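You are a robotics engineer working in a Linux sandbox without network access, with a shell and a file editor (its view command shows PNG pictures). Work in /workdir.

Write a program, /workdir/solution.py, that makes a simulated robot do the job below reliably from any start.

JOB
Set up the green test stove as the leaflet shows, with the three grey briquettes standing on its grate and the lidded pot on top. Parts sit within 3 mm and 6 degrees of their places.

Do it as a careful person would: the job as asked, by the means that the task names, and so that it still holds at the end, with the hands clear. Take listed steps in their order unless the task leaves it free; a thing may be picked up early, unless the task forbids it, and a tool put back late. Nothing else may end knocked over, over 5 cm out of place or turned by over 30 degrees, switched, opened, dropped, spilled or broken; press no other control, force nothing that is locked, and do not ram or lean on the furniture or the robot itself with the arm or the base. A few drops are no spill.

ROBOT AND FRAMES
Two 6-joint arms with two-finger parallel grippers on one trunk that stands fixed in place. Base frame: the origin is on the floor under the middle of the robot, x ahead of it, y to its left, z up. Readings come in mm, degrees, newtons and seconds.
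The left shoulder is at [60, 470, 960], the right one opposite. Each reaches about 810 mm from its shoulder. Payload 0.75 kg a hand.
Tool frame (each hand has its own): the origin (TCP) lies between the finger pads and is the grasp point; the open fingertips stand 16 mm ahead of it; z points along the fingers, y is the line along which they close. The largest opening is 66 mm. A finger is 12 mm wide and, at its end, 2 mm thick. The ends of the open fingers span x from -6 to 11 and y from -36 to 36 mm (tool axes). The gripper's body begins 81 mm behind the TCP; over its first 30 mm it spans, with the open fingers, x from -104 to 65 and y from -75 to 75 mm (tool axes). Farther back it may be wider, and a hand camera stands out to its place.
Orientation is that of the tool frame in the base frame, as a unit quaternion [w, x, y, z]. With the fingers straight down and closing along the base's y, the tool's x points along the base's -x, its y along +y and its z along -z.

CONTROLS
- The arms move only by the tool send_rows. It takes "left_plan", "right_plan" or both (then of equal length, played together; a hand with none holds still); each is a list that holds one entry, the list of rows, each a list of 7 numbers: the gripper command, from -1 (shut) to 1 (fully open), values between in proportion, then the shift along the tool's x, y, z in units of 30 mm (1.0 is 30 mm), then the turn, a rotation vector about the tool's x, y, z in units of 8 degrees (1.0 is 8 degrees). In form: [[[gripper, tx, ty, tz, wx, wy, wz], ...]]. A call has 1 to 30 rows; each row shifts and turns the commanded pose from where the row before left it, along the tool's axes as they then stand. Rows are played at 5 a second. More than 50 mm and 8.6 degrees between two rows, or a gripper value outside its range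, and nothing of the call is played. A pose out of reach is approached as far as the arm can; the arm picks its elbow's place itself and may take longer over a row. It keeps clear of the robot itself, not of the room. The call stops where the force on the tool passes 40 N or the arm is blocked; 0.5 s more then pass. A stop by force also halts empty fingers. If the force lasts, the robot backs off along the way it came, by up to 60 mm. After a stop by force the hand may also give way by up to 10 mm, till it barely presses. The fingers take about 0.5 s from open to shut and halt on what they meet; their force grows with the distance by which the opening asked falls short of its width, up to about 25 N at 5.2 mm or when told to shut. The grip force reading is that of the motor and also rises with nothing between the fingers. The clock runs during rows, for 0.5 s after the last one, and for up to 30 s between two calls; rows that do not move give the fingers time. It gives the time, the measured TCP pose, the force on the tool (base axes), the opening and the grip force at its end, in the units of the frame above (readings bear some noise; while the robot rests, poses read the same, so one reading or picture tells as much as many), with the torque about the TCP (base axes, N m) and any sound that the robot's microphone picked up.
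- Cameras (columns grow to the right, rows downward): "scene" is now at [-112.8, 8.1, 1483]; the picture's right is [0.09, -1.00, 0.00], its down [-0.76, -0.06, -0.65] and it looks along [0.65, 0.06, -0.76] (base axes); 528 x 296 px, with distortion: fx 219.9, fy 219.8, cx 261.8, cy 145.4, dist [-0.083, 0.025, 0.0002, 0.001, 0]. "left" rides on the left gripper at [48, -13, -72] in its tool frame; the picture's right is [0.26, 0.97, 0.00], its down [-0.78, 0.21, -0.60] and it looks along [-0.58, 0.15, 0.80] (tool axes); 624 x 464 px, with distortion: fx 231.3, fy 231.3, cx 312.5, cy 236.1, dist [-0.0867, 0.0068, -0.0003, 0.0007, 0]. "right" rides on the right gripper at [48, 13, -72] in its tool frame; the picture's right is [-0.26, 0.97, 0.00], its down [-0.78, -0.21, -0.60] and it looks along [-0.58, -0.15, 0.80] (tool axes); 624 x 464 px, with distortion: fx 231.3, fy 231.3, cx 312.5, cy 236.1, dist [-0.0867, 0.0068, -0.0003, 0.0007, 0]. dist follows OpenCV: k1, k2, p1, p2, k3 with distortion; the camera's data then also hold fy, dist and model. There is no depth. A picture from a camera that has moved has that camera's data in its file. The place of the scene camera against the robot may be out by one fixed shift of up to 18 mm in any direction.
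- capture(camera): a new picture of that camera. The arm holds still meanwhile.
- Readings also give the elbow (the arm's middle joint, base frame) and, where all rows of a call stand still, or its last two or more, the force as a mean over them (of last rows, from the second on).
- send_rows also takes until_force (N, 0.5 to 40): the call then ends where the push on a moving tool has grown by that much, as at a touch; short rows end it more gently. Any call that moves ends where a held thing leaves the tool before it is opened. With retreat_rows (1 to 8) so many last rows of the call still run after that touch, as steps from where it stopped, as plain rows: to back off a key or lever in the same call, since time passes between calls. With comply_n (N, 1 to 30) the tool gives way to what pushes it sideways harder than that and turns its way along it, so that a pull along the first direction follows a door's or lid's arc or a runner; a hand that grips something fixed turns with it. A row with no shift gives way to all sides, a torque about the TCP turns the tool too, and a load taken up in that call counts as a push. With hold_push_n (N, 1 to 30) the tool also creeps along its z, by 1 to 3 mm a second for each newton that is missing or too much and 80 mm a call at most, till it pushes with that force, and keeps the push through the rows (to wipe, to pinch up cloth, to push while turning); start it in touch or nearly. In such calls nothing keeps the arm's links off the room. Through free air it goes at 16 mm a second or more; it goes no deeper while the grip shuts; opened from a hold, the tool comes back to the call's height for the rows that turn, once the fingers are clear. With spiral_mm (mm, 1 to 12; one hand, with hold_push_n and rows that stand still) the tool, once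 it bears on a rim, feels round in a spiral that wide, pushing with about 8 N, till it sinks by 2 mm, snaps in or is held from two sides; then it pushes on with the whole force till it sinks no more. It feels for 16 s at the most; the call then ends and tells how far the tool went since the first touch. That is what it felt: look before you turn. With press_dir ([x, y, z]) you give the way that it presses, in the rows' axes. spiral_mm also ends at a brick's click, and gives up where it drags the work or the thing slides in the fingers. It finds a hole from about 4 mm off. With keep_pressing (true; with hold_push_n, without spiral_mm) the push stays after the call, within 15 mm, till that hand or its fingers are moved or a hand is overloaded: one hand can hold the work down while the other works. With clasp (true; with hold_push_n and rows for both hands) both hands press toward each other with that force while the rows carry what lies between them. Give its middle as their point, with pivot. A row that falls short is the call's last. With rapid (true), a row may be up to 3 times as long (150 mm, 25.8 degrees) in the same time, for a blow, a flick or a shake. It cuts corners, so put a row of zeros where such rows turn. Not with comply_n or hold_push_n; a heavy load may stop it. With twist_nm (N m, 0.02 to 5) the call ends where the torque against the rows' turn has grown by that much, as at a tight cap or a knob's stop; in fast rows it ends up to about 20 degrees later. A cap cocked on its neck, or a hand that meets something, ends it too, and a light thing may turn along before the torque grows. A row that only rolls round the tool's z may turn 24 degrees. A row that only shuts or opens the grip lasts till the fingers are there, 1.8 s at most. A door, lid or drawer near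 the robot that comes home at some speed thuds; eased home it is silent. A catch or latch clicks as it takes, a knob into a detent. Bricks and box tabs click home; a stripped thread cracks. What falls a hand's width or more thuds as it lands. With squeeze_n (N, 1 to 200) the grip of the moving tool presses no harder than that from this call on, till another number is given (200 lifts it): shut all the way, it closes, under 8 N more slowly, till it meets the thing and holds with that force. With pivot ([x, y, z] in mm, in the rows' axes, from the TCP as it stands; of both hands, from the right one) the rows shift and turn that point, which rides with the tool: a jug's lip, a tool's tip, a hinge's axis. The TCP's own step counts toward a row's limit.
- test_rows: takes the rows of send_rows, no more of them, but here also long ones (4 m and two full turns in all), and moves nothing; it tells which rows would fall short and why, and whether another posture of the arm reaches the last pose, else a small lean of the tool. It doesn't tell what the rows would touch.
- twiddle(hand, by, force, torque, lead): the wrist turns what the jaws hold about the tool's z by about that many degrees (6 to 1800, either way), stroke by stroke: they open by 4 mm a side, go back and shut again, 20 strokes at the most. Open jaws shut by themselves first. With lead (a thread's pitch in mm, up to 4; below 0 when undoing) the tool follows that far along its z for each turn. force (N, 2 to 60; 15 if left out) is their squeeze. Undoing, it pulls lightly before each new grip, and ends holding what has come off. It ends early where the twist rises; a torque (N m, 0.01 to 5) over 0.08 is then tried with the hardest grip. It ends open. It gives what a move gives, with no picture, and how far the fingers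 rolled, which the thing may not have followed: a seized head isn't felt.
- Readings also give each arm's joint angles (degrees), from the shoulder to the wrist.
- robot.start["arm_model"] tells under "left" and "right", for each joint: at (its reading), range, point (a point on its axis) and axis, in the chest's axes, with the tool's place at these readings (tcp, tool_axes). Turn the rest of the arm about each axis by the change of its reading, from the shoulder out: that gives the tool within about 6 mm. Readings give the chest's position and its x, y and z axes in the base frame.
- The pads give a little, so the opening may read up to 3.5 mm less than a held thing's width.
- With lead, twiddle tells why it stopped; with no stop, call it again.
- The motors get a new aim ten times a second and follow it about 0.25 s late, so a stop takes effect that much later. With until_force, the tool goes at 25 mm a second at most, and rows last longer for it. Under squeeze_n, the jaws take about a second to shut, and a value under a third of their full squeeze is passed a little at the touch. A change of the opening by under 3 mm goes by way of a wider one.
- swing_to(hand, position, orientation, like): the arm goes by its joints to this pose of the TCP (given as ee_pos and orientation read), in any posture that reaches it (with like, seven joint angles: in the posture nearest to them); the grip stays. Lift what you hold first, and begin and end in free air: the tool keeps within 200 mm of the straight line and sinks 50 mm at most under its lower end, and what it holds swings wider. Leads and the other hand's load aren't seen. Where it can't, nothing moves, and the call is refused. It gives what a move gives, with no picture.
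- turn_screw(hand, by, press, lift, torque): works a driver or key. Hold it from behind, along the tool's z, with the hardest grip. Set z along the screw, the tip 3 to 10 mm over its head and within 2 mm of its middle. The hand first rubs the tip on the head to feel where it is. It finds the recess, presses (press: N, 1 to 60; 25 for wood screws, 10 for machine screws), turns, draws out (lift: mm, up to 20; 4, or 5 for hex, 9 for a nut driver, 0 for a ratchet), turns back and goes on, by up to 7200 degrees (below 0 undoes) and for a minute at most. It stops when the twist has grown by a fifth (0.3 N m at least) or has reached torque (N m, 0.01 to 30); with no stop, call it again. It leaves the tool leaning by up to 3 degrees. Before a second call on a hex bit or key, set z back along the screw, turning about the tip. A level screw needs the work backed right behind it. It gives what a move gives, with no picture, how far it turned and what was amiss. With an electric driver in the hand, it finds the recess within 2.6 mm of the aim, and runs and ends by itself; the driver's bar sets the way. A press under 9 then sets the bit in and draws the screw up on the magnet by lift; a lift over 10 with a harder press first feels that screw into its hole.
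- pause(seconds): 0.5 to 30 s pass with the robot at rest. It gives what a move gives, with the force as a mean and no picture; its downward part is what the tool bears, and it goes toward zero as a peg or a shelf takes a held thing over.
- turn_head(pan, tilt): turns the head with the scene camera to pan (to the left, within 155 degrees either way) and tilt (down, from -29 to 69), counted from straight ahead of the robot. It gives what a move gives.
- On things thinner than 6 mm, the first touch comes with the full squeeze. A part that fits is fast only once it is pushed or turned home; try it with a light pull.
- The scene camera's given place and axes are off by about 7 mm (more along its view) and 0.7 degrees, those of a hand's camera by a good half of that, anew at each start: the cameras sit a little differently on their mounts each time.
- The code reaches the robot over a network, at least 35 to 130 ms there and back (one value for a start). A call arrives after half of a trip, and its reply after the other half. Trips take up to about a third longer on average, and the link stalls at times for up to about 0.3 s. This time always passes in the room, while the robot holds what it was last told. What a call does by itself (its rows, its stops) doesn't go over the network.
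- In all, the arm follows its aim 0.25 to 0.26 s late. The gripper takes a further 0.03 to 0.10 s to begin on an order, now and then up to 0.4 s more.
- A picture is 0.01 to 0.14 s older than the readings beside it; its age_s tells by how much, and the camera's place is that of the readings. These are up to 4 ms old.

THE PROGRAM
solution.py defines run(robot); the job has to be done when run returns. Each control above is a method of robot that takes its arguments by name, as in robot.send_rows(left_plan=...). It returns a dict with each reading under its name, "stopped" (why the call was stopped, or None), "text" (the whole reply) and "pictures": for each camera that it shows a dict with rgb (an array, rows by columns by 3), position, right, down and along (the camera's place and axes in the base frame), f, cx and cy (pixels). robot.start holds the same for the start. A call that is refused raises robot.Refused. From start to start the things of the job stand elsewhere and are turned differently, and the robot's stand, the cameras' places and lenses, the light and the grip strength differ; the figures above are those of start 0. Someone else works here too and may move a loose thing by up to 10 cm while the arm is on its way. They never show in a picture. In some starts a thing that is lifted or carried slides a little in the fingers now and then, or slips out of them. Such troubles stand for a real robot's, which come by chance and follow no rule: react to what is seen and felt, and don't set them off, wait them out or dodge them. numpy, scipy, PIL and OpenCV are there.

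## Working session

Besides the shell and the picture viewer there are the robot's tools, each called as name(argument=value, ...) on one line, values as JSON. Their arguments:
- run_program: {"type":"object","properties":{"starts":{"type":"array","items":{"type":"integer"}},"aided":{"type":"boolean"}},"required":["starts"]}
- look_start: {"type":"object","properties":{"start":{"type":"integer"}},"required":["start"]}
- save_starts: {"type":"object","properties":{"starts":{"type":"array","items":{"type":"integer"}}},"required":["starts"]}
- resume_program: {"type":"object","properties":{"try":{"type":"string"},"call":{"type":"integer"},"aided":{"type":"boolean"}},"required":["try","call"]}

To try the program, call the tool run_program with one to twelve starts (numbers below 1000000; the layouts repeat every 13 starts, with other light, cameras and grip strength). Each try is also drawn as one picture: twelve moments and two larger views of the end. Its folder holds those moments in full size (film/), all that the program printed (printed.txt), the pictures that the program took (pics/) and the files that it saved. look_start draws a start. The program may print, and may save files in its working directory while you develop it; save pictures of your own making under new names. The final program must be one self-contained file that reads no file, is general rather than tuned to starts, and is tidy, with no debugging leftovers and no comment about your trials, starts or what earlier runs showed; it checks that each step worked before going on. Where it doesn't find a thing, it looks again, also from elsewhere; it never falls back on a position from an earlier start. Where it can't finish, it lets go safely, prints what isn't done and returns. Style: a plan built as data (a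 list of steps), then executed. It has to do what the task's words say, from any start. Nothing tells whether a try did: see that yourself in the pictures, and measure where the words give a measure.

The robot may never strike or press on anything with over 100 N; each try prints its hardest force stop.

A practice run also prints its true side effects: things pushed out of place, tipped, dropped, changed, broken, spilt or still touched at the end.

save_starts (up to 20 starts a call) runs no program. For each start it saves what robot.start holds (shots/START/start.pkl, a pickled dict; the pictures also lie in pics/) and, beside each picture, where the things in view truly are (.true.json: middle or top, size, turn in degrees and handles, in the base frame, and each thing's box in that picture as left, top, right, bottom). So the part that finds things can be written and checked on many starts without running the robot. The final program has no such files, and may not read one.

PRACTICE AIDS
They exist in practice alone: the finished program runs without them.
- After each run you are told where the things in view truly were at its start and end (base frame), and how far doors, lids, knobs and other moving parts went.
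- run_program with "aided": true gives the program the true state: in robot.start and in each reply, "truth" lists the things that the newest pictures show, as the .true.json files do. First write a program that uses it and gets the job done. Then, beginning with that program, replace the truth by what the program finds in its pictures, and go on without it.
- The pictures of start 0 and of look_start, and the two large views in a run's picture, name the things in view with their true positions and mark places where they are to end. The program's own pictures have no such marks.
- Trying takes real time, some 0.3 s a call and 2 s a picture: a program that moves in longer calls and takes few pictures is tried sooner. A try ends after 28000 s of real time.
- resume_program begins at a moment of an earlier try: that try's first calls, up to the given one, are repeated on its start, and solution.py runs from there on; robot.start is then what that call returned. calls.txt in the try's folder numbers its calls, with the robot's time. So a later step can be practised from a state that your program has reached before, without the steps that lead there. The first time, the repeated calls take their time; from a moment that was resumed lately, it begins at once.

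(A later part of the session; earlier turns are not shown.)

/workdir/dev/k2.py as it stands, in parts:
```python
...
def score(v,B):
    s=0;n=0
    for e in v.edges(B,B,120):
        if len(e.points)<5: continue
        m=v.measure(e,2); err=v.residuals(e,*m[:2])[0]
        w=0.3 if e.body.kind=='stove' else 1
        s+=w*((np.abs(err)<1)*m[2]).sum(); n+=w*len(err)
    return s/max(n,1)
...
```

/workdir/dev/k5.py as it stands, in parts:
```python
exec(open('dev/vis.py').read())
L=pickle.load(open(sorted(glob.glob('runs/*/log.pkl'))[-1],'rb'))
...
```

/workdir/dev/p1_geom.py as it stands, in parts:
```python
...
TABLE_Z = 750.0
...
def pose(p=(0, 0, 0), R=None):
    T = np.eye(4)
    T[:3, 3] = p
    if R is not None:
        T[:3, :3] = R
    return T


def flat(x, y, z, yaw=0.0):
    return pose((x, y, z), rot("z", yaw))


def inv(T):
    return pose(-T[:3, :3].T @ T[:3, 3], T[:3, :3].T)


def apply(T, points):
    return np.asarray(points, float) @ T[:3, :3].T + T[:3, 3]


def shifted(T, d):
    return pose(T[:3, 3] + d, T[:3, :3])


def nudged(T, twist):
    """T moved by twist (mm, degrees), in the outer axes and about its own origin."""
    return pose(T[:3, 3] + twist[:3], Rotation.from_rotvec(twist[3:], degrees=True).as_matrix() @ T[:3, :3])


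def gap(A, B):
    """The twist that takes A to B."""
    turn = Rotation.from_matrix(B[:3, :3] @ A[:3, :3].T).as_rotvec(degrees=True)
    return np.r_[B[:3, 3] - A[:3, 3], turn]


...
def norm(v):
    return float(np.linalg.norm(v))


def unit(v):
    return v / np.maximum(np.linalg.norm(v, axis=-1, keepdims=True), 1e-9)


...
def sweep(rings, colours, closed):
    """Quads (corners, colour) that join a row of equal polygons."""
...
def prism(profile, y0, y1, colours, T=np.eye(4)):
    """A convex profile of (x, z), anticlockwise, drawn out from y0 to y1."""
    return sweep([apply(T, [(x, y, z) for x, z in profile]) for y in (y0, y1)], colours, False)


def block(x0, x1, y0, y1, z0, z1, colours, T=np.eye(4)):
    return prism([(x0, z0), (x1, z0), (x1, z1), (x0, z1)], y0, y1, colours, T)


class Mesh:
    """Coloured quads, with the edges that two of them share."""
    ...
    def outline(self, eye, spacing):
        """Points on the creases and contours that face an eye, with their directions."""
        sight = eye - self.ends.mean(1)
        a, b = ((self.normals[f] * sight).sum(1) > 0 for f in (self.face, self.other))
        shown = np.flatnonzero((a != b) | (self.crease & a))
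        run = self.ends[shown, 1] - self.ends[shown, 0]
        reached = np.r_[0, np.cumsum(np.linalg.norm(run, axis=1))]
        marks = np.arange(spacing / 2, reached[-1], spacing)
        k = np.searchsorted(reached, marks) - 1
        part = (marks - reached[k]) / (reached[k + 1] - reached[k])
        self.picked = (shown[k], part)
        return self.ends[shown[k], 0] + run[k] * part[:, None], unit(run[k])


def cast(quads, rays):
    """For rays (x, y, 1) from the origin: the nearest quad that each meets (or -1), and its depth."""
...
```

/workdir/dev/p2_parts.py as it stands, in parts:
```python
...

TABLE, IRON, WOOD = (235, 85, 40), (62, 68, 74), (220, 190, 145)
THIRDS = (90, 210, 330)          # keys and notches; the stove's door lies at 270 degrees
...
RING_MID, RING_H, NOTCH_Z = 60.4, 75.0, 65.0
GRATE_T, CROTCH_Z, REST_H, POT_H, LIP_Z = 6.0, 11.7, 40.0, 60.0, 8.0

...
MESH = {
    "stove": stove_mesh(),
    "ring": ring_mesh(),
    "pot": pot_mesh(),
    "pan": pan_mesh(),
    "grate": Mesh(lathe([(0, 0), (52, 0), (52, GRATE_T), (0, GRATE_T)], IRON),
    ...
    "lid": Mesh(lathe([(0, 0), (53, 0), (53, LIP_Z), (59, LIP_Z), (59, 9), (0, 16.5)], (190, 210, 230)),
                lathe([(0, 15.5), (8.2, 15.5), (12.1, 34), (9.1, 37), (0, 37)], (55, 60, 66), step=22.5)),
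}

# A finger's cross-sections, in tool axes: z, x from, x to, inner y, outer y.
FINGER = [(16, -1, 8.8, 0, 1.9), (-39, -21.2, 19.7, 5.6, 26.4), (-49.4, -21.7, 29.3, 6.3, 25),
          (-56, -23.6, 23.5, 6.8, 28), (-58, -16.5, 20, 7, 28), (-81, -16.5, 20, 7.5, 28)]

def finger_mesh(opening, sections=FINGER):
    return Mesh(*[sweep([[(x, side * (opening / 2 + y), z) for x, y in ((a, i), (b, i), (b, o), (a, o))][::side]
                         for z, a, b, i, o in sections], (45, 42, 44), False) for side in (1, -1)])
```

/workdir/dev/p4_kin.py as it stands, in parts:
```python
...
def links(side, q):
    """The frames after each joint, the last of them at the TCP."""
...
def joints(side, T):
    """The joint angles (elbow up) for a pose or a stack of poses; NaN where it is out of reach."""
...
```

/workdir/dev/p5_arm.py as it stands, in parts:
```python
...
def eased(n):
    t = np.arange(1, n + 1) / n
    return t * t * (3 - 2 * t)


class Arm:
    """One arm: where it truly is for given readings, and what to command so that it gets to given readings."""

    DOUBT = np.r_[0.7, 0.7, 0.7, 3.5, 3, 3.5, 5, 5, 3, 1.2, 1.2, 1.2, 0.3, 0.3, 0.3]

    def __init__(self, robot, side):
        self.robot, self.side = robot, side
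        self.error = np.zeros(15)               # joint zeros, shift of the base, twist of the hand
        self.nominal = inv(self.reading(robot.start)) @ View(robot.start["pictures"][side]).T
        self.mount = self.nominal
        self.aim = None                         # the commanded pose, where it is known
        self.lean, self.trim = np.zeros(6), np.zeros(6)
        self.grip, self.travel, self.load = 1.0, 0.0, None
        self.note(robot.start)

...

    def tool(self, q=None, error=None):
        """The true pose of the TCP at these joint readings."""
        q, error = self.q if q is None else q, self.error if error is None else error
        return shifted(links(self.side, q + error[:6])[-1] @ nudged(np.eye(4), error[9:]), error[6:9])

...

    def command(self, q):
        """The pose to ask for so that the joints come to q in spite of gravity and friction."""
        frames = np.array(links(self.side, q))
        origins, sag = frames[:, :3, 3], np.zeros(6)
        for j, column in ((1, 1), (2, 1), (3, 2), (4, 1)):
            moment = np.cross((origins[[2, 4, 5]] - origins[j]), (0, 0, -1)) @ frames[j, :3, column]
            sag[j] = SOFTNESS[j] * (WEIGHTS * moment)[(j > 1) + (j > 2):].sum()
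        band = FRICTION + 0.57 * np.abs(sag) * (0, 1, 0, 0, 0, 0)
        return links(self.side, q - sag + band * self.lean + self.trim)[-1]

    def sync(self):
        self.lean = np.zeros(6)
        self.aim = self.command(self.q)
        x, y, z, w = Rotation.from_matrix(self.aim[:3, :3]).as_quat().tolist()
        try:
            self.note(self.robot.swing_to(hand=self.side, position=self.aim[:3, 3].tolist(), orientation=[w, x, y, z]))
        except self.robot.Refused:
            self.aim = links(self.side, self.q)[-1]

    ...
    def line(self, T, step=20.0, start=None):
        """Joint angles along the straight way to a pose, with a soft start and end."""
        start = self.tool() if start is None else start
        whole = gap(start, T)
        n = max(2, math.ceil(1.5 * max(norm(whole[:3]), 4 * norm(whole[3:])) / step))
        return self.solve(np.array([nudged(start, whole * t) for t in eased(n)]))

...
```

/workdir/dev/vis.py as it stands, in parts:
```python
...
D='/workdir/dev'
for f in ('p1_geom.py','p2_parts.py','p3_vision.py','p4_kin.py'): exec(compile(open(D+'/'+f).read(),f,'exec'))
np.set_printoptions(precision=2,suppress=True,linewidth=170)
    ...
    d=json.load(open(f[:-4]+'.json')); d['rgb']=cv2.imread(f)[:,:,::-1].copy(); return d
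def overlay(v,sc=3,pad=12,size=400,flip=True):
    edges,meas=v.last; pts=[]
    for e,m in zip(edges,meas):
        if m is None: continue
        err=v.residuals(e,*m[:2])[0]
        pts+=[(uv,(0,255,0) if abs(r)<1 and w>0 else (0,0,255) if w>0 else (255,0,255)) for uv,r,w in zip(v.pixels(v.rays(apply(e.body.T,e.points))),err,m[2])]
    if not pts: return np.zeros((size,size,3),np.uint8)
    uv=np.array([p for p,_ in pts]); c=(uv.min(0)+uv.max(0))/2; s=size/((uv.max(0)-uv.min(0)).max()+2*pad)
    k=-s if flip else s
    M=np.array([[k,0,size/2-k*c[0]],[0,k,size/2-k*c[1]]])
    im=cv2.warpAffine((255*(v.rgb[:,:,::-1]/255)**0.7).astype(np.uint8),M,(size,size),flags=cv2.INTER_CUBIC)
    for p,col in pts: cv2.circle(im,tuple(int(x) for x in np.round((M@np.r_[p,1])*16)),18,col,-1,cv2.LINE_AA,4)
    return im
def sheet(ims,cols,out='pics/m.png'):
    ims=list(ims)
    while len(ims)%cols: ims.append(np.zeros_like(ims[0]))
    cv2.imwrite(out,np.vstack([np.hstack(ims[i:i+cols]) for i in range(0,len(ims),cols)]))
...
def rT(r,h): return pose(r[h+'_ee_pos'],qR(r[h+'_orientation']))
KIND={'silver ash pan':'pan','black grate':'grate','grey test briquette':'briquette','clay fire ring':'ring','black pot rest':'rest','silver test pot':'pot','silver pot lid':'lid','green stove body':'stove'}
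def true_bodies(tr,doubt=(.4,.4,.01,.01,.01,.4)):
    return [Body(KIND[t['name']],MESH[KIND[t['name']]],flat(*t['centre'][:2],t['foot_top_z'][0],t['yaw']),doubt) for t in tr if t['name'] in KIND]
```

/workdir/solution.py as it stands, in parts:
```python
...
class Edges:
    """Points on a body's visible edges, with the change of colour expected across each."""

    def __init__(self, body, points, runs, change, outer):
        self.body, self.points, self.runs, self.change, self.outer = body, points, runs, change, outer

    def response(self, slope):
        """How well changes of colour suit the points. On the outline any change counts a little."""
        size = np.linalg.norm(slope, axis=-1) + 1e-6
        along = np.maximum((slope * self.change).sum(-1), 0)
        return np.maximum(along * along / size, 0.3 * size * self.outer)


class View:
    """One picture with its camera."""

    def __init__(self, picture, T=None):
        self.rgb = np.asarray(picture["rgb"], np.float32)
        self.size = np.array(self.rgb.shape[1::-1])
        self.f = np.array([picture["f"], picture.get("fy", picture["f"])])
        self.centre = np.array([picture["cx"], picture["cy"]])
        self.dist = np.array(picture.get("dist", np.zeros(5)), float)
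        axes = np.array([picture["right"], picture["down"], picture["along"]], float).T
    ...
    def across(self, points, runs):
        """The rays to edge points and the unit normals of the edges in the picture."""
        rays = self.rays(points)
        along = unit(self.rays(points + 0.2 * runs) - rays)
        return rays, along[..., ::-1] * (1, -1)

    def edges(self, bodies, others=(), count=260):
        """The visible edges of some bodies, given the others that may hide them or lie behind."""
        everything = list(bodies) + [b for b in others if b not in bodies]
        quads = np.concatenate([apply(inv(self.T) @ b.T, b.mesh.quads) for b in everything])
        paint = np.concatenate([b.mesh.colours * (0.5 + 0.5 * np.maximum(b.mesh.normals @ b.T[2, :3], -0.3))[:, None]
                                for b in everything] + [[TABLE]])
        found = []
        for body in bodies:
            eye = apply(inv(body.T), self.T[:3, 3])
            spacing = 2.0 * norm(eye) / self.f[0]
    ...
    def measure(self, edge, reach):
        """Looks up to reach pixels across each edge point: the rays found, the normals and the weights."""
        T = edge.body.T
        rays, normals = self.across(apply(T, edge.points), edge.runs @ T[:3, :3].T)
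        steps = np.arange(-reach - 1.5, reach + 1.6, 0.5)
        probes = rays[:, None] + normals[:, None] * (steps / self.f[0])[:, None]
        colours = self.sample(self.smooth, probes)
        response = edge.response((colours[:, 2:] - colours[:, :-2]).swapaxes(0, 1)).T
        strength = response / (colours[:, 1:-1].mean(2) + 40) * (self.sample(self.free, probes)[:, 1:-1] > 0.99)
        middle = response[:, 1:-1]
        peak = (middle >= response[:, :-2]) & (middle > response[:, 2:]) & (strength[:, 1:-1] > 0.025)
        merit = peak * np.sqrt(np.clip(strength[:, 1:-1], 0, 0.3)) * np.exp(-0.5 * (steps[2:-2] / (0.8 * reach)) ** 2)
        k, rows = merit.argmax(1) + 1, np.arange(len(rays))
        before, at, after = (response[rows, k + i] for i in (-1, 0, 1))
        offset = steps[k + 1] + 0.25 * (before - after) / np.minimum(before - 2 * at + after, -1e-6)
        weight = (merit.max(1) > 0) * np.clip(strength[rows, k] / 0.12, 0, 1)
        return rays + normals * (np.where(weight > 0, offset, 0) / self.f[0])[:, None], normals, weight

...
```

View /workdir/pics/m.png

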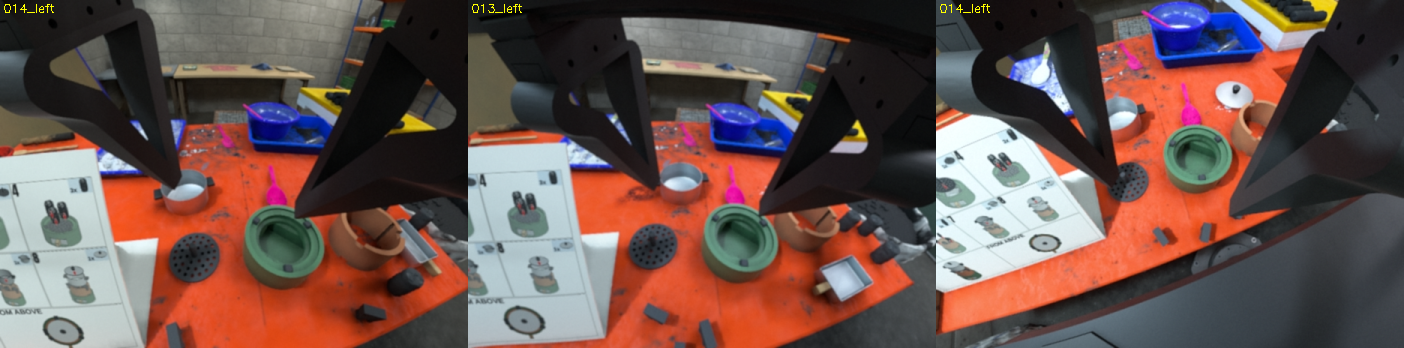

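```bash
cd /workdir; cp dev/p3_vision.py dev/old_p3.py; python3 - <<'E'
s=open('dev/p1_geom.py').read()
s=s.replace("        self.picked = (shown[k], part)\n","")
s=s.replace('''def nudged(T, twist):
    """T moved by twist (mm, degrees), in the outer axes and about its own origin."""
    return pose(T[:3, 3] + twist[:3], Rotation.from_rotvec(twist[3:], degrees=True).as_matrix() @ T[:3, :3])
''','''def nudged(T, twist):
    """T moved by a twist (mm, degrees) or a stack of them, in the outer axes and about its own origin."""
    twist = np.asarray(twist, float)
    moved = np.tile(T, twist.shape[:-1] + (1, 1))
    moved[..., :3, :3] = Rotation.from_rotvec(twist[..., 3:], degrees=True).as_matrix() @ T[:3, :3]
    moved[..., :3, 3] += twist[..., :3]
    return moved
''')
s=s.replace('''    return np.asarray(points, float) @ T[:3, :3].T + T[:3, 3]
''','''    """Points carried by a pose, or by each pose of a stack."""
    turned = np.asarray(points, float) @ np.swapaxes(T[..., :3, :3], -1, -2)
    return turned + (T[:3, 3] if T.ndim == 2 else T[..., None, :3, 3])
''')
s=s.replace('''    return pose(T[:3, 3] + d, T[:3, :3])
''','''    return pose(d) @ T
''')
open('dev/p1_geom.py','w').write(s)
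s=open('dev/p2_parts.py').read()
s=s.replace('''(55, 60, 66), step=22.5)),
}''','''(55, 60, 66), step=22.5)),
    "leaflet": Mesh(prism([(-96.5, 0), (-93, 0), (RIDGE_X + 3.5, 265), (RIDGE_X, 265)], -210, 210, PAPER),
                    block(-93, 96.5, -210, 210, 0, 3, PAPER)),
}''')
s=s.replace("TABLE, IRON, WOOD = (235, 85, 40), (62, 68, 74), (220, 190, 145)","TABLE, IRON, WOOD, PAPER = (235, 85, 40), (62, 68, 74), (220, 190, 145), (230, 240, 230)")
s=s.replace("GRATE_T, CROTCH_Z, REST_H, POT_H, LIP_Z = 6.0, 11.7, 40.0, 60.0, 8.0","GRATE_T, CROTCH_Z, REST_H, POT_H, LIP_Z, RIDGE_X = 6.0, 11.7, 40.0, 60.0, 8.0, 0.0")
open('dev/p2_parts.py','w').write(s)
E
cat > dev/p3_vision.py <<'E'


# ---------------------------------------------------------------- fitting meshes to pictures

class Body:
    """A thing with a mesh and a believed pose."""

    def __init__(self, kind, T, mesh=None):
        self.kind, self.T, self.mesh = kind, T, mesh or MESH[kind]
        self.held = False
        self.match, self.seen = 0.0, 0          # in the latest fit: the share of edge points that matched, and their number

    def correct(self, step):
        self.T = nudged(self.T, step)


class Edges:
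    """Points on a body's visible edges, with the change of colour expected across each."""

    def __init__(self, body, points, runs, change, outer):
        self.body, self.points, self.runs, self.change, self.outer = body, points, runs, change, outer

    def response(self, slope):
        """How well changes of colour suit the points. On the outline any change counts a little."""
        size = np.linalg.norm(slope, axis=-1) + 1e-6
        along = np.maximum((slope * self.change).sum(-1), 0)
        return np.maximum(along * along / size, 0.3 * size * self.outer)


class View:
    """One picture with its camera."""

    def __init__(self, picture):
        self.rgb = np.asarray(picture["rgb"], np.float32)
        self.f = np.array([picture["f"], picture.get("fy", picture["f"])])
        self.centre = np.array([picture["cx"], picture["cy"]])
        self.dist = np.array(picture.get("dist", np.zeros(5)), float)
        axes = np.array([picture["right"], picture["down"], picture["along"]], float).T
        self.T = pose(picture["position"], Rotation.from_matrix(axes).as_matrix())
        self.blurs = {}
        self.free = np.zeros(self.rgb.shape[:2], np.float32)
        self.free[2:-2, 2:-2] = 1
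        radii = np.arange(0, 2.6, 0.02)
        growth = np.diff(radii * (1 + radii ** 2 * np.polyval(self.dist[[4, 1, 0]], radii ** 2))) / 0.02
        self.widest = radii[np.argmax(np.r_[growth, 0] < 0.25)]     # beyond this the lens model folds back

    def blurred(self, sigma):
        if sigma not in self.blurs:
            self.blurs[sigma] = cv2.GaussianBlur(self.rgb, (0, 0), sigma)
        return self.blurs[sigma]

    def pixels(self, rays):
        k1, k2, p1, p2, k3 = self.dist
        x, y = rays[..., 0], rays[..., 1]
        r2 = np.minimum(x * x + y * y, self.widest ** 2)
        gain = 1 + r2 * (k1 + r2 * (k2 + r2 * k3))
        bent = np.stack([x * gain + 2 * p1 * x * y + p2 * (r2 + 2 * x * x),
                         y * gain + 2 * p2 * x * y + p1 * (r2 + 2 * y * y)], -1)
        return bent * self.f + self.centre

    def rays(self, points):
        local = apply(inv(self.T), points)
        return local[..., :2] / np.maximum(local[..., 2:], 5.0)

    def sample(self, image, rays):
        uv = self.pixels(rays).astype(np.float32)
        return cv2.remap(image, uv[..., 0], uv[..., 1], cv2.INTER_LINEAR)

    def shows(self, rays):
        return (self.sample(self.free, rays) > 0.99) & (np.linalg.norm(rays, axis=-1) < self.widest)

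    def silhouette(self, mesh, T, margin):
        mask = np.zeros(self.free.shape, np.uint8)
        borders = np.linspace(mesh.quads, np.roll(mesh.quads, -1, 1), 5).transpose(1, 2, 0, 3).reshape(-1, 20, 3)
        for border in self.pixels(self.rays(apply(T, borders))):
            cv2.fillPoly(mask, [np.round(border).astype(np.int32)], 1)
        return cv2.dilate(mask, np.ones((2 * margin + 1,) * 2)) > 0

    def colours(self):
        """For each family of colours, where the picture has it."""
        red, green, blue = np.moveaxis(self.blurred(0.7) + 8, 2, 0)
        warmth, blueness = np.log(red / green), np.log(blue / green)
        table = (warmth > 0.8) & (blueness < 0.2)
        light = np.maximum(red, green) / (np.median(red[table]) if table.any() else 200)
        leafy = (warmth < -0.18) & (blueness < -0.05)
        return {"table": table, "green": leafy, "dark": (warmth < 0.6) & (light < 0.5) & (blueness < 0.45) & ~leafy,
                "pale": (np.abs(warmth) < 0.3) & (np.abs(blueness) < 0.3) & (light > 0.42) & ~leafy,
                "clay": (warmth > 0.25) & (warmth < 0.8) & (blueness < -0.1) & (light > 0.4)}

    def across(self, points, ahead):
        """The rays to edge points and the unit normals of the edges in the picture."""
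        rays = self.rays(points)
        return rays, unit(self.rays(ahead) - rays)[..., ::-1] * (1, -1)

    def edges(self, bodies, others=(), count=520, anywhere=False):
        """The visible edges of some bodies, given the others that may hide them or lie behind."""
        everything = list(dict.fromkeys([*bodies, *others]))
        quads = np.concatenate([apply(inv(self.T) @ b.T, b.mesh.quads) for b in everything])
        paint = np.concatenate([b.mesh.colours * (0.5 + 0.5 * np.maximum(b.mesh.normals @ b.T[2, :3], -0.3))[:, None]
                                for b in everything] + [[TABLE]])
        found = []
        for body in bodies:
            eye = apply(inv(body.T), self.T[:3, 3])
            spacing = 2.0 * norm(eye) / self.f[0]
            points, runs = body.mesh.outline(eye, spacing)
            if len(points) > count:
                points, runs = body.mesh.outline(eye, spacing * len(points) / count)
            rays, normals = self.across(apply(body.T, points), apply(body.T, points + 0.2 * runs))
            keep = np.linalg.norm(rays, axis=1) < self.widest if anywhere else self.shows(rays[None])[0]
            edge = Edges(body, points[:0], runs[:0], None, None)
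            if keep.any():
                side = 1.2 * normals[keep] / self.f[0]
                face, depth = cast(quads, np.concatenate([rays[keep], rays[keep] + side, rays[keep] - side]))
                face, depth = face.reshape(3, -1), depth.reshape(3, -1)
                change = paint[face[1]] - paint[face[2]]
                contrast = np.linalg.norm(change, axis=1) / (paint[face[1]] + paint[face[2]] + 40).mean(1)
                good = (depth[0] > apply(inv(self.T) @ body.T, points[keep])[:, 2] - 0.8) & (contrast > 0.12)
                keep[keep] = good
                edge = Edges(body, points[keep], runs[keep], unit(change[good]), (face[1:, good] < 0).any(0))
            found.append(edge)
        return found

    def measure(self, edge, reach):
        """Looks up to reach pixels across each edge point: the rays found, the normals and the weights."""
        rays, normals = self.across(apply(edge.body.T, edge.points), apply(edge.body.T, edge.points + 0.2 * edge.runs))
        steps = np.arange(-reach - 1.5, reach + 1.6, 0.5)
        probes = rays[:, None] + normals[:, None] * (steps / self.f[0])[:, None]
        colours = self.sample(self.blurred(0.7), probes)
        response = edge.response((colours[:, 2:] - colours[:, :-2]).swapaxes(0, 1)).T
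        strength = response / (colours[:, 1:-1].mean(2) + 40) * self.shows(probes)[:, 1:-1]
        middle = response[:, 1:-1]
        peak = (middle >= response[:, :-2]) & (middle > response[:, 2:]) & (strength[:, 1:-1] > 0.025)
        merit = peak * np.sqrt(np.clip(strength[:, 1:-1], 0, 0.3)) * np.exp(-0.5 * (steps[2:-2] / (0.8 * reach)) ** 2)
        k, rows = merit.argmax(1) + 1, np.arange(len(rays))
        before, at, after = (response[rows, k + i] for i in (-1, 0, 1))
        offset = steps[k + 1] + 0.25 * (before - after) / np.minimum(before - 2 * at + after, -1e-6)
        weight = (merit.max(1) > 0) * np.clip(strength[rows, k] / 0.12, 0, 1)
        return rays + normals * (np.where(weight > 0, offset, 0) / self.f[0])[:, None], normals, weight

    def residuals(self, edge, found, normals):
        """How far (pixels) edge points lie from what was found, and the derivatives by the body's and camera's twists."""
        world = apply(edge.body.T, edge.points)
        local = apply(inv(self.T), world)
        depth = np.maximum(local[:, 2:], 5.0)
        rays = local[:, :2] / depth
        slope = np.c_[normals, -(normals * rays).sum(1)] * self.f[0] / depth @ self.T[:3, :3].T
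        J = np.c_[slope, np.radians(np.cross(world - edge.body.T[:3, 3], slope)),
                  -slope, -np.radians(np.cross(world - self.T[:3, 3], slope))]
        J[:, 6:] *= not edge.body.held
        return ((rays - found) * normals).sum(1) * self.f[0], J

    def leeway(self, edge, prior):
        """By how many pixels an edge may be off, given the covariance of the body's and the camera's twists."""
        J = self.residuals(edge, *self.measure(edge, 1)[:2])[1]
        return math.sqrt(np.mean((J @ prior * J).sum(1)))

    def fit(self, bodies, others, prior):
        """Moves the bodies and the camera till the edges lie on those in the picture. Held bodies ride with the camera.

        prior is the covariance of their twists, the camera's last. Gives the covariance after the fit.
        """
        riders = [b for b in dict.fromkeys([*bodies, *others]) if b.held]
        columns = [np.r_[6 * i:6 * i + 6, len(prior) - 6:len(prior)] for i in range(len(bodies))]
        stiffness, moved = np.linalg.inv(prior), np.zeros(len(prior))
        edges = self.edges(bodies, others)
        widest = np.clip([2.5 * self.leeway(e, prior[np.ix_(c, c)]) if len(e.points) else 0 for e, c in zip(edges, columns)], 3, 20)
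        for turn in range(3 + math.ceil(math.log(widest.max() / 2, 1.5))):
            if turn % 3 == 2:
                edges = self.edges(bodies, others)
            reaches = np.maximum(np.round(2 * widest / 1.5 ** max(turn - 1, 0)) / 2, 2)
            measured = [(e, c, r, self.measure(e, r)) for e, c, r in zip(edges, columns, reaches) if len(e.points)]
            for _ in range(3):
                H, g = stiffness.copy(), stiffness @ moved
                for edge, c, reach, (found, normals, weight) in measured:
                    error, J = self.residuals(edge, found, normals)
                    weight = 0.7 * weight / (1 + (error / (0.3 * reach)) ** 2) ** 2
                    H[np.ix_(c, c)] += J.T @ (J * weight[:, None])
                    g[c] += J.T @ (weight * error)
                step = -np.linalg.solve(H, g)
                moved += step
                for body, c in zip(bodies, columns):
                    body.correct(step[c[:6]])
                before, self.T = self.T, nudged(self.T, step[-6:])
                for body in riders:
                    body.T = self.T @ inv(before) @ body.T
        for edge in self.edges(bodies, others):
            body = edge.body
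            body.match, body.seen = 0.0, len(edge.points)
            if body.seen:
                found, normals, weight = self.measure(edge, 3)
                slack = max(1.0, 0.55 * self.f[0] / norm(body.T[:3, 3] - self.T[:3, 3]))
                body.match = float(np.mean((np.abs(self.residuals(edge, found, normals)[0]) < slack) & (weight > 0)))
        return np.linalg.inv(H)

    def scores(self, edge, poses, gauge):
        """How well a body's edges, blurred by gauge pixels, suit the picture at each of a stack of poses."""
        rays, normals = self.across(apply(poses, edge.points), apply(poses, edge.points + 0.2 * edge.runs))
        a, b = (self.sample(self.blurred(0.8 * gauge), rays + normals * side * gauge / self.f[0]) for side in (1, -1))
        strength = np.minimum(edge.response(a - b) / ((a + b).mean(2) / 2 + 40), 0.5)
        shown = self.shows(rays)
        return (np.sqrt(strength) * shown).sum(1) / np.maximum(shown.sum(1), 0.5 * len(edge.points))

    def search(self, bodies, others, pivot, prior, gauges=(5, 3, 2, 1)):
        """The rigid motion of some bodies, drawn as a twist about a pivot, that best suits the picture."""
        edges = [e for e in self.edges(bodies, others, 110, True) if len(e.points) > 8]
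        random = np.random.default_rng(0)
        best = np.zeros((1, 6))
        for turn, gauge in enumerate(gauges):
            count, scatter = (1000, 0.3 * 0.55 ** turn) if turn else (3000, 1.2)
            twists = np.r_[best, best[random.integers(len(best), size=count)]
                           + scatter * random.multivariate_normal(np.zeros(6), prior, count)]
            motions = nudged(pivot, twists) @ inv(pivot)
            total = np.zeros(len(twists))
            for edge in edges:
                total += len(edge.points) * self.scores(edge, motions @ edge.body.T, gauge)
            best = twists[np.argsort(-total)[:60 // (turn + 1)]]
        return nudged(pivot, best[0]) @ inv(pivot)

    def scan(self, body, others, radius, yaws):
        """The best of the places and turns round a body's pose, with its score."""
        home = body.T
        pixel = norm(home[:3, 3] - self.T[:3, 3]) / self.f[0]
        stride = max(1.3 * pixel, radius / 8)
        span = np.arange(-math.ceil(radius / stride), math.ceil(radius / stride) + 1) * stride
        shifts = np.array([(x, y, 0, 0, 0, 0) for x in span for y in span if math.hypot(x, y) <= radius + stride / 2])
        best = (-1.0, home)
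        for yaw in yaws:
            body.T = nudged(home, (0, 0, 0, 0, 0, yaw))
            edge = self.edges([body], others, 180, True)[0]
            if len(edge.points) > 8:
                poses = nudged(body.T, shifts)
                scores = self.scores(edge, poses, max(1, round(0.6 * stride / pixel)))
                best = max(best, (scores.max(), poses[scores.argmax()]), key=lambda entry: entry[0])
        body.T = home
        return best
E
cat > dev/p6_world.py <<'E'


# ---------------------------------------------------------------- what is where

# For each kind: its colour family, the radius and height of that patch of colour, and the turn after which it looks the same.
LOOKS = {"stove": ("green", 75, 50, 360), "leaflet": ("pale", 170, 110, 360), "ring": ("clay", 65, 55, 120),
         "pot": ("pale", 50, 55, 180), "lid": ("pale", 55, 10, 0), "pan": ("pale", 42, 22, 360),
         "grate": ("dark", 50, 8, 0), "briquette": ("dark", 24, 35, 0), "rest": ("dark", 16, 22, 180)}
ON_TABLE = (15, 15, 0.3, 0.1, 0.1, 10)          # doubts: mm and degrees
IN_HAND = (1.5, 1.5, 1.5, 2, 2, 2)
CAMERA_NOISE = (0.2, 0.2, 0.2, 0.08, 0.08, 0.08)
CELL = 5.0
FIELD = np.stack(np.meshgrid(np.arange(130, 900, CELL), np.arange(-560, 860, CELL), indexing="ij"), -1)


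class Head:
    """The scene camera, with the error of its given pose."""

    DOUBT = (12, 12, 12, 0.7, 0.7, 0.7)
    side, load = "scene", None

    def __init__(self):
        self.given, self.error = np.eye(4), np.zeros(6)

    def correct(self, step):
        self.error = self.error + step

    def camera(self):
        return nudged(self.given, self.error)

    def slope(self, of):
        return np.eye(6)


class World:
    """The things' poses and the errors of arms and cameras, with their joint covariance."""

    def __init__(self, robot):
        self.robot, self.things = robot, []
        self.P, self.rows = np.zeros((0, 0)), {}
        self.head = Head()
        self.arms = [Arm(robot, side) for side in ("left", "right")]
        for eye in (self.head, *self.arms):
            self.reset(eye, eye.DOUBT)

    def reset(self, owner, doubt):
        if owner not in self.rows:
            self.rows[owner] = len(self.P) + np.arange(len(doubt))
            self.P = np.pad(self.P, (0, len(doubt)))
        rows = self.rows[owner]
        self.P[rows], self.P[:, rows] = 0, 0
        self.loosen(owner, doubt)

    def loosen(self, owner, doubt):
        rows = self.rows[owner][:len(doubt)]
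        self.P[rows, rows] += np.square(doubt)

    def prior(self, eye, bodies):
        """How the twists of some bodies and of a camera follow from the errors, and their covariance."""
        A, noise = np.zeros((6 * len(bodies) + 6, len(self.P))), []
        for i, body in enumerate(bodies):
            if body.kind == "fingers":
                A[6 * i:6 * i + 6, self.rows[eye]] = eye.slope(eye.tool)
            elif not body.held:
                A[6 * i:6 * i + 6, self.rows[body]] = np.eye(6)
            blur = 0.2 + 0.002 * norm(body.T[:3, 3] - eye.camera()[:3, 3]) * (4 if body.kind == "leaflet" else 1)
            noise += IN_HAND if body.held else (blur,) * 3 + (0.3, 0.3, 1.2 * blur)
        A[-6:, self.rows[eye]] = eye.slope(eye.camera)
        return A, A @ self.P @ A.T + np.diag(np.square(noise + list(CAMERA_NOISE)))

    def fuse(self, eye, view, bodies, least=0.45, learn=True):
        """Fits bodies in a picture and corrects all errors by those that match. Gives these bodies."""
        homes, start = {b: b.T for b in [*self.things, *bodies]}, view.T
        while bodies:
            A, S = self.prior(eye, bodies)
            after = view.fit(bodies, self.things, S)
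            moved = np.concatenate([gap(homes[b], b.T) * (not b.held) for b in bodies] + [gap(eye.camera(), view.T)])
            good = [b for b in bodies if b.match > least and b.seen > 12]
            if eye.load in good:
                eye.hold = inv(view.T) @ eye.load.T
            for body, T in homes.items():
                body.T = T
            if good == bodies:
                gain = np.linalg.solve(S, A @ self.P).T
                step = gain @ moved
                for owner, rows in self.rows.items():
                    owner.correct(step[rows])
                if learn:
                    self.P -= gain @ (S - after) @ gain.T
                    self.P = (self.P + self.P.T) / 2
                break
            bodies, view.T = good, start
        view.T = eye.camera()
        self.carry()
        return bodies

    def carry(self):
        for arm in self.arms:
            if arm.load:
                arm.load.T = arm.camera() @ arm.hold

    def picture(self, eye):
        """A new picture, with the camera where it is believed to be and the hand masked out."""
        view = View(self.robot.capture(camera=eye.side)["pictures"][eye.side])
        if eye is self.head:
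            eye.given = view.T
        else:
            eye.q = joints(eye.side, view.T @ inv(eye.nominal))
            self.loosen(eye, 0.012 * math.sqrt(eye.travel) * np.array([0.4, 0.5, 0.5, 1, 1, 1]))
            eye.travel = 0.0
            view.T = eye.camera()
            self.carry()
            if eye.checks and eye.opening > 60:
                eye.checks -= 1
                self.fuse(eye, view, [Body("fingers", eye.tool(), finger_mesh(eye.opening, FINGER[:3]))], 0.3)
            view.free[view.silhouette(hand_mesh(eye.opening), eye.tool(), 4)] = 0
        view.T = eye.camera()
        return view

    def look(self, eye):
        """Takes a picture and learns from it. Gives the picture and the things that were where they should be."""
        view = self.picture(eye)
        for body in self.things:
            body.match, body.seen = 0.0, 0
        near = [b for b in self.things if eye is self.head or norm(b.T[:3, 3] - view.T[:3, 3]) < 520]
        edges = [e for e in view.edges(near, self.things) if len(e.points) > 15 and (not e.body.held or e.body is eye.load)]
        shown = [e.body for e in edges]
        fixed = [e for e in edges if not e.body.held]
        if fixed and min(view.leeway(e, self.prior(eye, [e.body])[1]) for e in fixed) > 4:
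            bodies = [e.body for e in fixed]
            view.T = inv(view.search(bodies, self.things, view.T, self.prior(eye, [])[1])) @ view.T
            self.fuse(eye, view, bodies, learn=False)
        return view, self.fuse(eye, view, shown)

    def sightings(self, view, kind, others, lying=None, around=None, count=5):
        """Likely poses of a kind of thing on the table, best first, with their scores."""
        family, radius, height, period = LOOKS[kind]
        lying = np.eye(4) if lying is None else lying
        colours = view.colours()
        unexplained = colours[family].copy()
        for body in others:
            unexplained &= ~view.silhouette(body.mesh, body.T, 1)
        rays = view.rays(np.dstack([FIELD, np.full(FIELD.shape[:2], TABLE_Z + height)]))
        patch, table = (view.sample(m * view.free, rays) for m in (unexplained, colours["table"]))
        wide = 1.3 * radius / CELL + 2
        blob = cv2.GaussianBlur(patch, (0, 0), 0.45 * radius / CELL) - cv2.GaussianBlur(patch, (0, 0), wide)
        blob *= np.minimum(cv2.GaussianBlur(table, (0, 0), wide) / 0.35, 1)
        if around is not None:
            blob *= np.linalg.norm(FIELD - around[:2], axis=2) < 260
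        found = []
        while len(found) < count and blob.max() > 0.07:
            x, y = FIELD[np.unravel_index(blob.argmax(), blob.shape)]
            strength = blob.max()
            blob *= np.linalg.norm(FIELD - (x, y), axis=2) > 1.2 * radius
            body = Body(kind, flat(x, y, TABLE_Z) @ lying)
            yaws = np.arange(0, period or 1, 15)
            body.T = view.scan(body, others, 12 + 0.35 * radius, yaws)[1]
            camera = view.T
            view.fit([body], others, np.diag(np.square([4, 4, 0.3, 0.1, 0.1, 6, 0.5, 0.5, 3, 0.1, 0.1, 0.1])))
            view.T = camera
            edge = view.edges([body], others)[0]
            if body.seen > 12 and len(edge.points):
                found.append((body.match * view.scores(edge, body.T[None], 1)[0], body, strength))
            else:
                count -= 1
        return sorted(found, key=lambda entry: -entry[0])
E
python3 - <<'E'
s=open('/workdir/dev/p5_arm.py').read()
s=s.replace("DOUBT = np.r_[0.7, 0.7, 0.7, 3.5, 3, 3.5, 5, 5, 3, 1.2, 1.2, 1.2, 0.3, 0.3, 0.3]","DOUBT = (0.7, 0.7, 0.7, 3.5, 3, 3.5, 6, 6, 3, 2, 2, 2, 0.25, 0.25, 0.25)")
s=s.replace("shift of the base, twist of the hand","shift of the base, twist of the camera on its mount")
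s=s.replace("        self.mount = self.nominal\n","        self.checks = 3                         # pictures in which the fingers are yet to be fitted\n")
s=s.replace("        self.grip, self.travel, self.load = 1.0, 0.0, None\n","        self.grip, self.travel = 1.0, 0.0\n        self.load, self.hold = None, None       # the thing held, and its pose as the camera has it\n")
a=s.index("    def tool(self"); b=s.index("    def command(self")
s=s[:a]+'''    def tool(self, error=None):
        """The true pose of the TCP."""
        error = self.error if error is None else error
        return shifted(links(self.side, self.q + error[:6])[-1], error[6:9])

    def camera(self, error=None):
        error = self.error if error is None else error
        return self.tool(error) @ nudged(self.nominal, error[9:])

    def slope(self, of):
        """How the pose of the tool or the camera changes with each of the arm's errors."""
        here = of()
        return np.array([gap(here, of(self.error + 0.01 * e)) / 0.01 for e in np.eye(15)]).T

    def solve(self, T):
        """The joint readings at which the TCP truly has this pose (or stack of poses)."""
        return joints(self.side, shifted(T, -self.error[6:9])) - self.error[:6]

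'''+s[b:]
s=s.replace("self.solve(np.array([nudged(start, whole * t) for t in eased(n)]))","self.solve(nudged(start, eased(n)[:, None] * whole))")
open('/workdir/dev/p5_arm.py','w').write(s)
s=open('/workdir/dev/p2_parts.py').read()
s=s[:s.index("def finger_mesh")]+'''def finger_solids(opening, sections=FINGER):
    return [sweep([[(x, side * (opening / 2 + y), z) for x, y in ((a, i), (b, i), (b, o), (a, o))][::side]
                   for z, a, b, i, o in sections], (45, 42, 44), False) for side in (1, -1)]


def finger_mesh(opening, sections):
    return Mesh(*finger_solids(opening, sections))


def hand_mesh(opening):
    return Mesh(*finger_solids(opening), block(-60, 15, -75, 75, -110, -80, IRON))
'''
open('/workdir/dev/p2_parts.py','w').write(s)
s=open('/workdir/dev/vis.py').read()
s=s.replace("'p4_kin.py')","'p4_kin.py','p5_arm.py','p6_world.py')")
a=s.index("def overlay"); b=s.index("def sheet")
s=s[:a]+'''def overlay(v,bodies,others=(),pad=12,size=400,flip=True,whole=False):
    pts=[]
    for e in v.edges(bodies,others):
        if not len(e.points): continue
        m=v.measure(e,3); err=v.residuals(e,*m[:2])[0]
        pts+=[(uv,(0,255,0) if abs(r)<1 and w>0 else (0,255,255) if w>0 else (255,0,255)) for uv,r,w in zip(v.pixels(v.rays(apply(e.body.T,e.points))),err,m[2])]
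    uv=np.array([p for p,_ in pts]) if pts and not whole else np.array([[0,0],v.rgb.shape[1::-1]])
    c=(uv.min(0)+uv.max(0))/2; s=size/((uv.max(0)-uv.min(0)).max()+2*pad)
    k=-s if flip else s
    M=np.array([[k,0,size/2-k*c[0]],[0,k,size/2-k*c[1]]])
    im=(255*(v.rgb[:,:,::-1]/255)**0.7); im[v.free<1]=im[v.free<1]*0.7+(50,20,0)
    im=cv2.warpAffine(im.astype(np.uint8),M,(size,size),flags=cv2.INTER_CUBIC)
    for p,col in pts: cv2.circle(im,tuple(int(x) for x in np.round((M@np.r_[p,1])*16)),16,col,-1,cv2.LINE_AA,4)
    return im
'''+s[b:]
s=s[:s.index("def true_bodies")]+'''KIND['stove leaflet']='leaflet'
def true_bodies(tr):
    tr={(t['name'],round(t['centre'][0]/20),round(t['centre'][1]/20)):t for t in tr}.values()
    return [Body(KIND[t['name']],flat(*t['centre'][:2],t['foot_top_z'][0],t['yaw']+(90 if 'leaf' in t['name'] else 0))) for t in tr if t['name'] in KIND]
class Fake:
    def __init__(s,start): s.start=start; s.next=None
    def capture(s,camera): return {'pictures':{camera:s.next}}
def survey_logs():
    for f in sorted(glob.glob('runs/01[13]_*/log.pkl')):
        LOG,st,sc,E=pickle.load(open(f,'rb')); yield f[5:-8],LOG,st,sc
'''
open('/workdir/dev/vis.py','w').write(s)
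E
cat > dev/t1.py <<'E'
exec(open('dev/vis.py').read())
for name,LOG,st,sc in list(survey_logs())[::3]:
    R=Fake(st); W=World(R); R.next=sc['pictures']['scene']
    B=true_bodies(sc['truth']+[t for t in st['truth'] if 'stove body' in t['name']]); L=[b for b in B if b.kind=='leaflet'][0]
    W.things=[b for b in B if b is not L]
    for b in W.things: W.reset(b,(.5,.5,.1,.1,.1,10 if b.kind=='ring' else 1))
    t=time.time(); v,good=W.look(W.head); print(name,W.head.error,'%.1fs'%(time.time()-t),[(b.kind[:3],round(b.match,2)) for b in W.things])
    o=[]
    for rx in range(-30,61,10):
        L.mesh=Mesh(prism([(-96.5, 0), (-93, 0), (rx + 3.5, 265), (rx, 265)], -210, 210, PAPER),block(-93, 96.5, -210, 210, 0, 3, PAPER))
        o.append(round(v.scores(v.edges([L])[0],L.T[None],1)[0],2))
    print(np.array(o))
E
python3 dev/t1.py
```

```text
011_start4 [  7.67 -12.75  -7.53   0.12  -0.37  -0.24] 1.2s [('pan', 0.83), ('gra', 0.97), ('bri', 0.91), ('bri', 0.97), ('bri', 0.91), ('rin', 0.83), ('res', 0.91), ('res', 0.81), ('res', 0.98), ('pot', 0.9), ('lid', 0.96), ('sto', 0.88)]
[0.34 0.33 0.32 0.33 0.35 0.35 0.36 0.41 0.48 0.55]
013_start14 [ 3.41 -6.31 -6.86 -0.47  0.29 -0.42] 0.2s [('pan', 0.94), ('gra', 0.98), ('bri', 0.94), ('bri', 0.91), ('bri', 0.83), ('rin', 0.79), ('res', 0.9), ('res', 0.89), ('res', 0.9), ('pot', 0.86), ('lid', 0.94), ('sto', 0.81)]
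[0.36 0.35 0.34 0.34 0.37 0.38 0.38 0.42 0.48 0.53]
013_start20 [ 6.84 -5.36 -9.22  0.14 -0.02  0.09] 1.2s [('pan', 0.91), ('gra', 0.97), ('bri', 0.86), ('bri', 0.82), ('bri', 0.94), ('rin', 0.77), ('res', 0.88), ('res', 0.86), ('res', 0.95), ('pot', 0.87), ('lid', 0.98), ('sto', 0.85)]
[0.36 0.36 0.35 0.37 0.38 0.39 0.38 0.43 0.5  0.55]
013_start23 [ 2.54 -5.54 -9.94 -0.48  0.05  0.05] 0.2s [('pan', 0.92), ('gra', 0.94), ('bri', 0.94), ('bri', 0.79), ('bri', 0.82), ('rin', 0.8), ('res', 0.88), ('res', 0.97), ('res', 0.83), ('pot', 0.92), ('lid', 0.95), ('sto', 0.83)]
[0.35 0.34 0.33 0.33 0.36 0.37 0.37 0.4  0.47 0.52]
```

```bash
cd /workdir; sed -i 's/range(-30,61,10)/range(55,101,5)/; s/\[::3\]/[::5]/' dev/t1.py; python3 dev/t1.py | grep -v start
```

```text
[0.53 0.55 0.53 0.47 0.41 0.39 0.38 0.38 0.38 0.37]
[0.56 0.56 0.53 0.48 0.42 0.39 0.38 0.38 0.38 0.37]
[0.55 0.54 0.49 0.42 0.39 0.38 0.38 0.38 0.37 0.36]
```

```bash
cd /workdir; sed -i 's/60.0, 8.0, 0.0$/60.0, 8.0, 58.0/' dev/p2_parts.py; cat > dev/t2.py <<'E'
exec(open('dev/vis.py').read())
COUNT={"stove":1,"leaflet":1,"ring":1,"pan":1,"pot":1,"lid":1,"grate":1,"briquette":3,"rest":3}
for name,LOG,st,sc in list(survey_logs())[int(sys.argv[1])::2]:
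    R=Fake(st); W=World(R); R.next=sc['pictures']['scene']
    B=true_bodies(sc['truth']+[t for t in st['truth'] if 'stove body' in t['name']])
    t=time.time(); v=W.picture(W.head); out=[]
    for kind,n in COUNT.items():
        S=W.sightings(v,kind,W.things,count=n+3)
        o=''
        for i,(s,b,st_) in enumerate(S[:n+1]):
            d=min((norm(b.T[:2,3]-c.T[:2,3]),c.kind) for c in B)
            o+=' %s%.2f%s'%('/' if i==n else '',s,'' if (d[1]==kind and d[0]<45) == (i<n) else '!'+(d[1][:3] if d[0]<45 else 'none'))
        out.append(kind[:3]+o)
        for s,b,_ in S[:n]: W.things.append(b); W.reset(b,ON_TABLE)
        if kind=='stove': W.fuse(W.head,v,W.things[:],learn=False)
    print(name[4:],'%.0fs'%(time.time()-t),' | '.join(out))
E
export OMP_NUM_THREADS=1; python3 dev/t2.py 0 > /tmp/a & python3 dev/t2.py 1; wait; cat /tmp/a
```

```text
start6 3s sto 0.47 /0.07 | lea 0.19!none /0.15 | rin 0.19 /0.15!rin | pan 0.48 /0.21 | pot 0.51 /0.35 | lid 0.61 /0.22 | gra 0.33!bri /0.18 | bri 0.59 0.29!res 0.25!none /0.25 | res 0.62 0.52 0.30!none /0.24
start14 3s sto 0.42 /0.06!sto | lea 0.21!none /0.14 | rin 0.33 /0.15!rin | pan 0.53 /0.26 | pot 0.46 /0.25 | lid 0.61 /0.28 | gra 0.60 /0.16 | bri 0.58 0.57 0.52 /0.25 | res 0.53 0.29!none 0.28!none /0.24
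start18 3s sto 0.43 /0.08 | lea 0.22!none /0.18 | rin 0.30 /0.16!rin | pan 0.55 /0.23 | pot 0.53 /0.32 | lid 0.64 /0.19 | gra 0.64 /0.05 | bri 0.62 0.56 0.52 /0.22 | res 0.33!none 0.32!none 0.30!none /0.10
start21 3s sto 0.46 /0.08 | lea 0.21!none /0.13!lea | rin 0.32 /0.26!rin | pan 0.51 /0.20 | pot 0.46 /0.24 | lid 0.62 /0.25 | gra 0.13!none /0.09 | bri 0.67 0.65 0.32 /0.26 | res 0.59 0.34!none 0.27!none /0.26
start23 3s sto 0.44 /0.06 | lea 0.23!none /0.18 | rin 0.29 /0.08!rin | pan 0.52 /0.22 | pot 0.50 /0.30 | lid 0.61 /0.18 | gra 0.61 /0.15 | bri 0.60 0.54 0.52 /0.43!bri | res 0.56 0.51 0.35 /0.30
start4 3s sto 0.49 /0.08 | lea 0.20!none /0.17 | rin 0.14!none /0.12 | pan 0.42 /0.26 | pot 0.51 /0.28 | lid 0.61 /0.20 | gra 0.12!none /0.09 | bri 0.56 0.23!none 0.08!none /0.07 | res 0.57 0.54 0.22!none /0.11
start13 3s sto 0.46 /0.06 | lea 0.20!none /0.16 | rin 0.28 /0.10!rin | pan 0.44 /0.21 | pot 0.40 /0.31 | lid 0.63 /0.19 | gra 0.63 /0.14 | bri 0.61 0.60 0.57 /0.30 | res 0.50 0.46 0.36!none /0.28
start15 3s sto 0.43 /0.05!sto | lea 0.21!none /0.17 | rin 0.13 /0.08!rin | pan 0.44 /0.19 | pot 0.46 /0.33 | lid 0.56 /0.22 | gra 0.60 /0.22 | bri 0.63 0.49 0.47 /0.18 | res 0.59 0.48 0.27!none /0.19
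start20 3s sto 0.45 /0.05 | lea 0.17!none /0.13 | rin 0.12 /0.10 | pan 0.52 /0.16 | pot 0.44 /0.24 | lid 0.67 /0.21 | gra 0.15!none /0.10 | bri 0.57 0.54 0.52 /0.21 | res 0.66 0.46 0.24!none /0.21
start22 3s sto 0.41 /0.05 | lea 0.18!none /0.14 | rin 0.25 /0.15!rin | pan 0.49 /0.21 | pot 0.46 /0.11 | lid 0.60 /0.20 | gra 0.58 /0.06 | bri 0.65 0.50 0.47 /0.25 | res 0.48 0.35!none 0.33!none /0.15
start25 3s sto 0.45 /0.08 | lea 0.25!none /0.17 | rin 0.28 /0.14!rin | pan 0.50 /0.18 | pot 0.52 /0.28 | lid 0.67 /0.23 | gra 0.55 /0.09 | bri 0.65 0.63 0.60 /0.46!bri | res 0.57 0.52 0.36!bri /0.26
```

```bash
cd /workdir; cat > dev/t3.py <<'E'
exec(open('dev/vis.py').read())
ims=[]
for name,LOG,st,sc in list(survey_logs())[:11:2]:
    v=View(sc['pictures']['scene']); C=v.colours(); im=np.zeros(v.rgb.shape,np.uint8)
    for k,c in (('table',(0,0,120)),('green',(0,255,0)),('dark',(255,80,0)),('pale',(255,255,255)),('clay',(0,200,255))): im[C[k]]=c
    ims.append(cv2.resize(np.vstack([v.rgb[80:200,130:390,::-1].astype(np.uint8),im[80:200,130:390]]),None,fx=1.8,fy=1.8,interpolation=cv2.INTER_NEAREST))
sheet(ims,3)
E
python3 dev/t3.py
```

```text
(no output)
```

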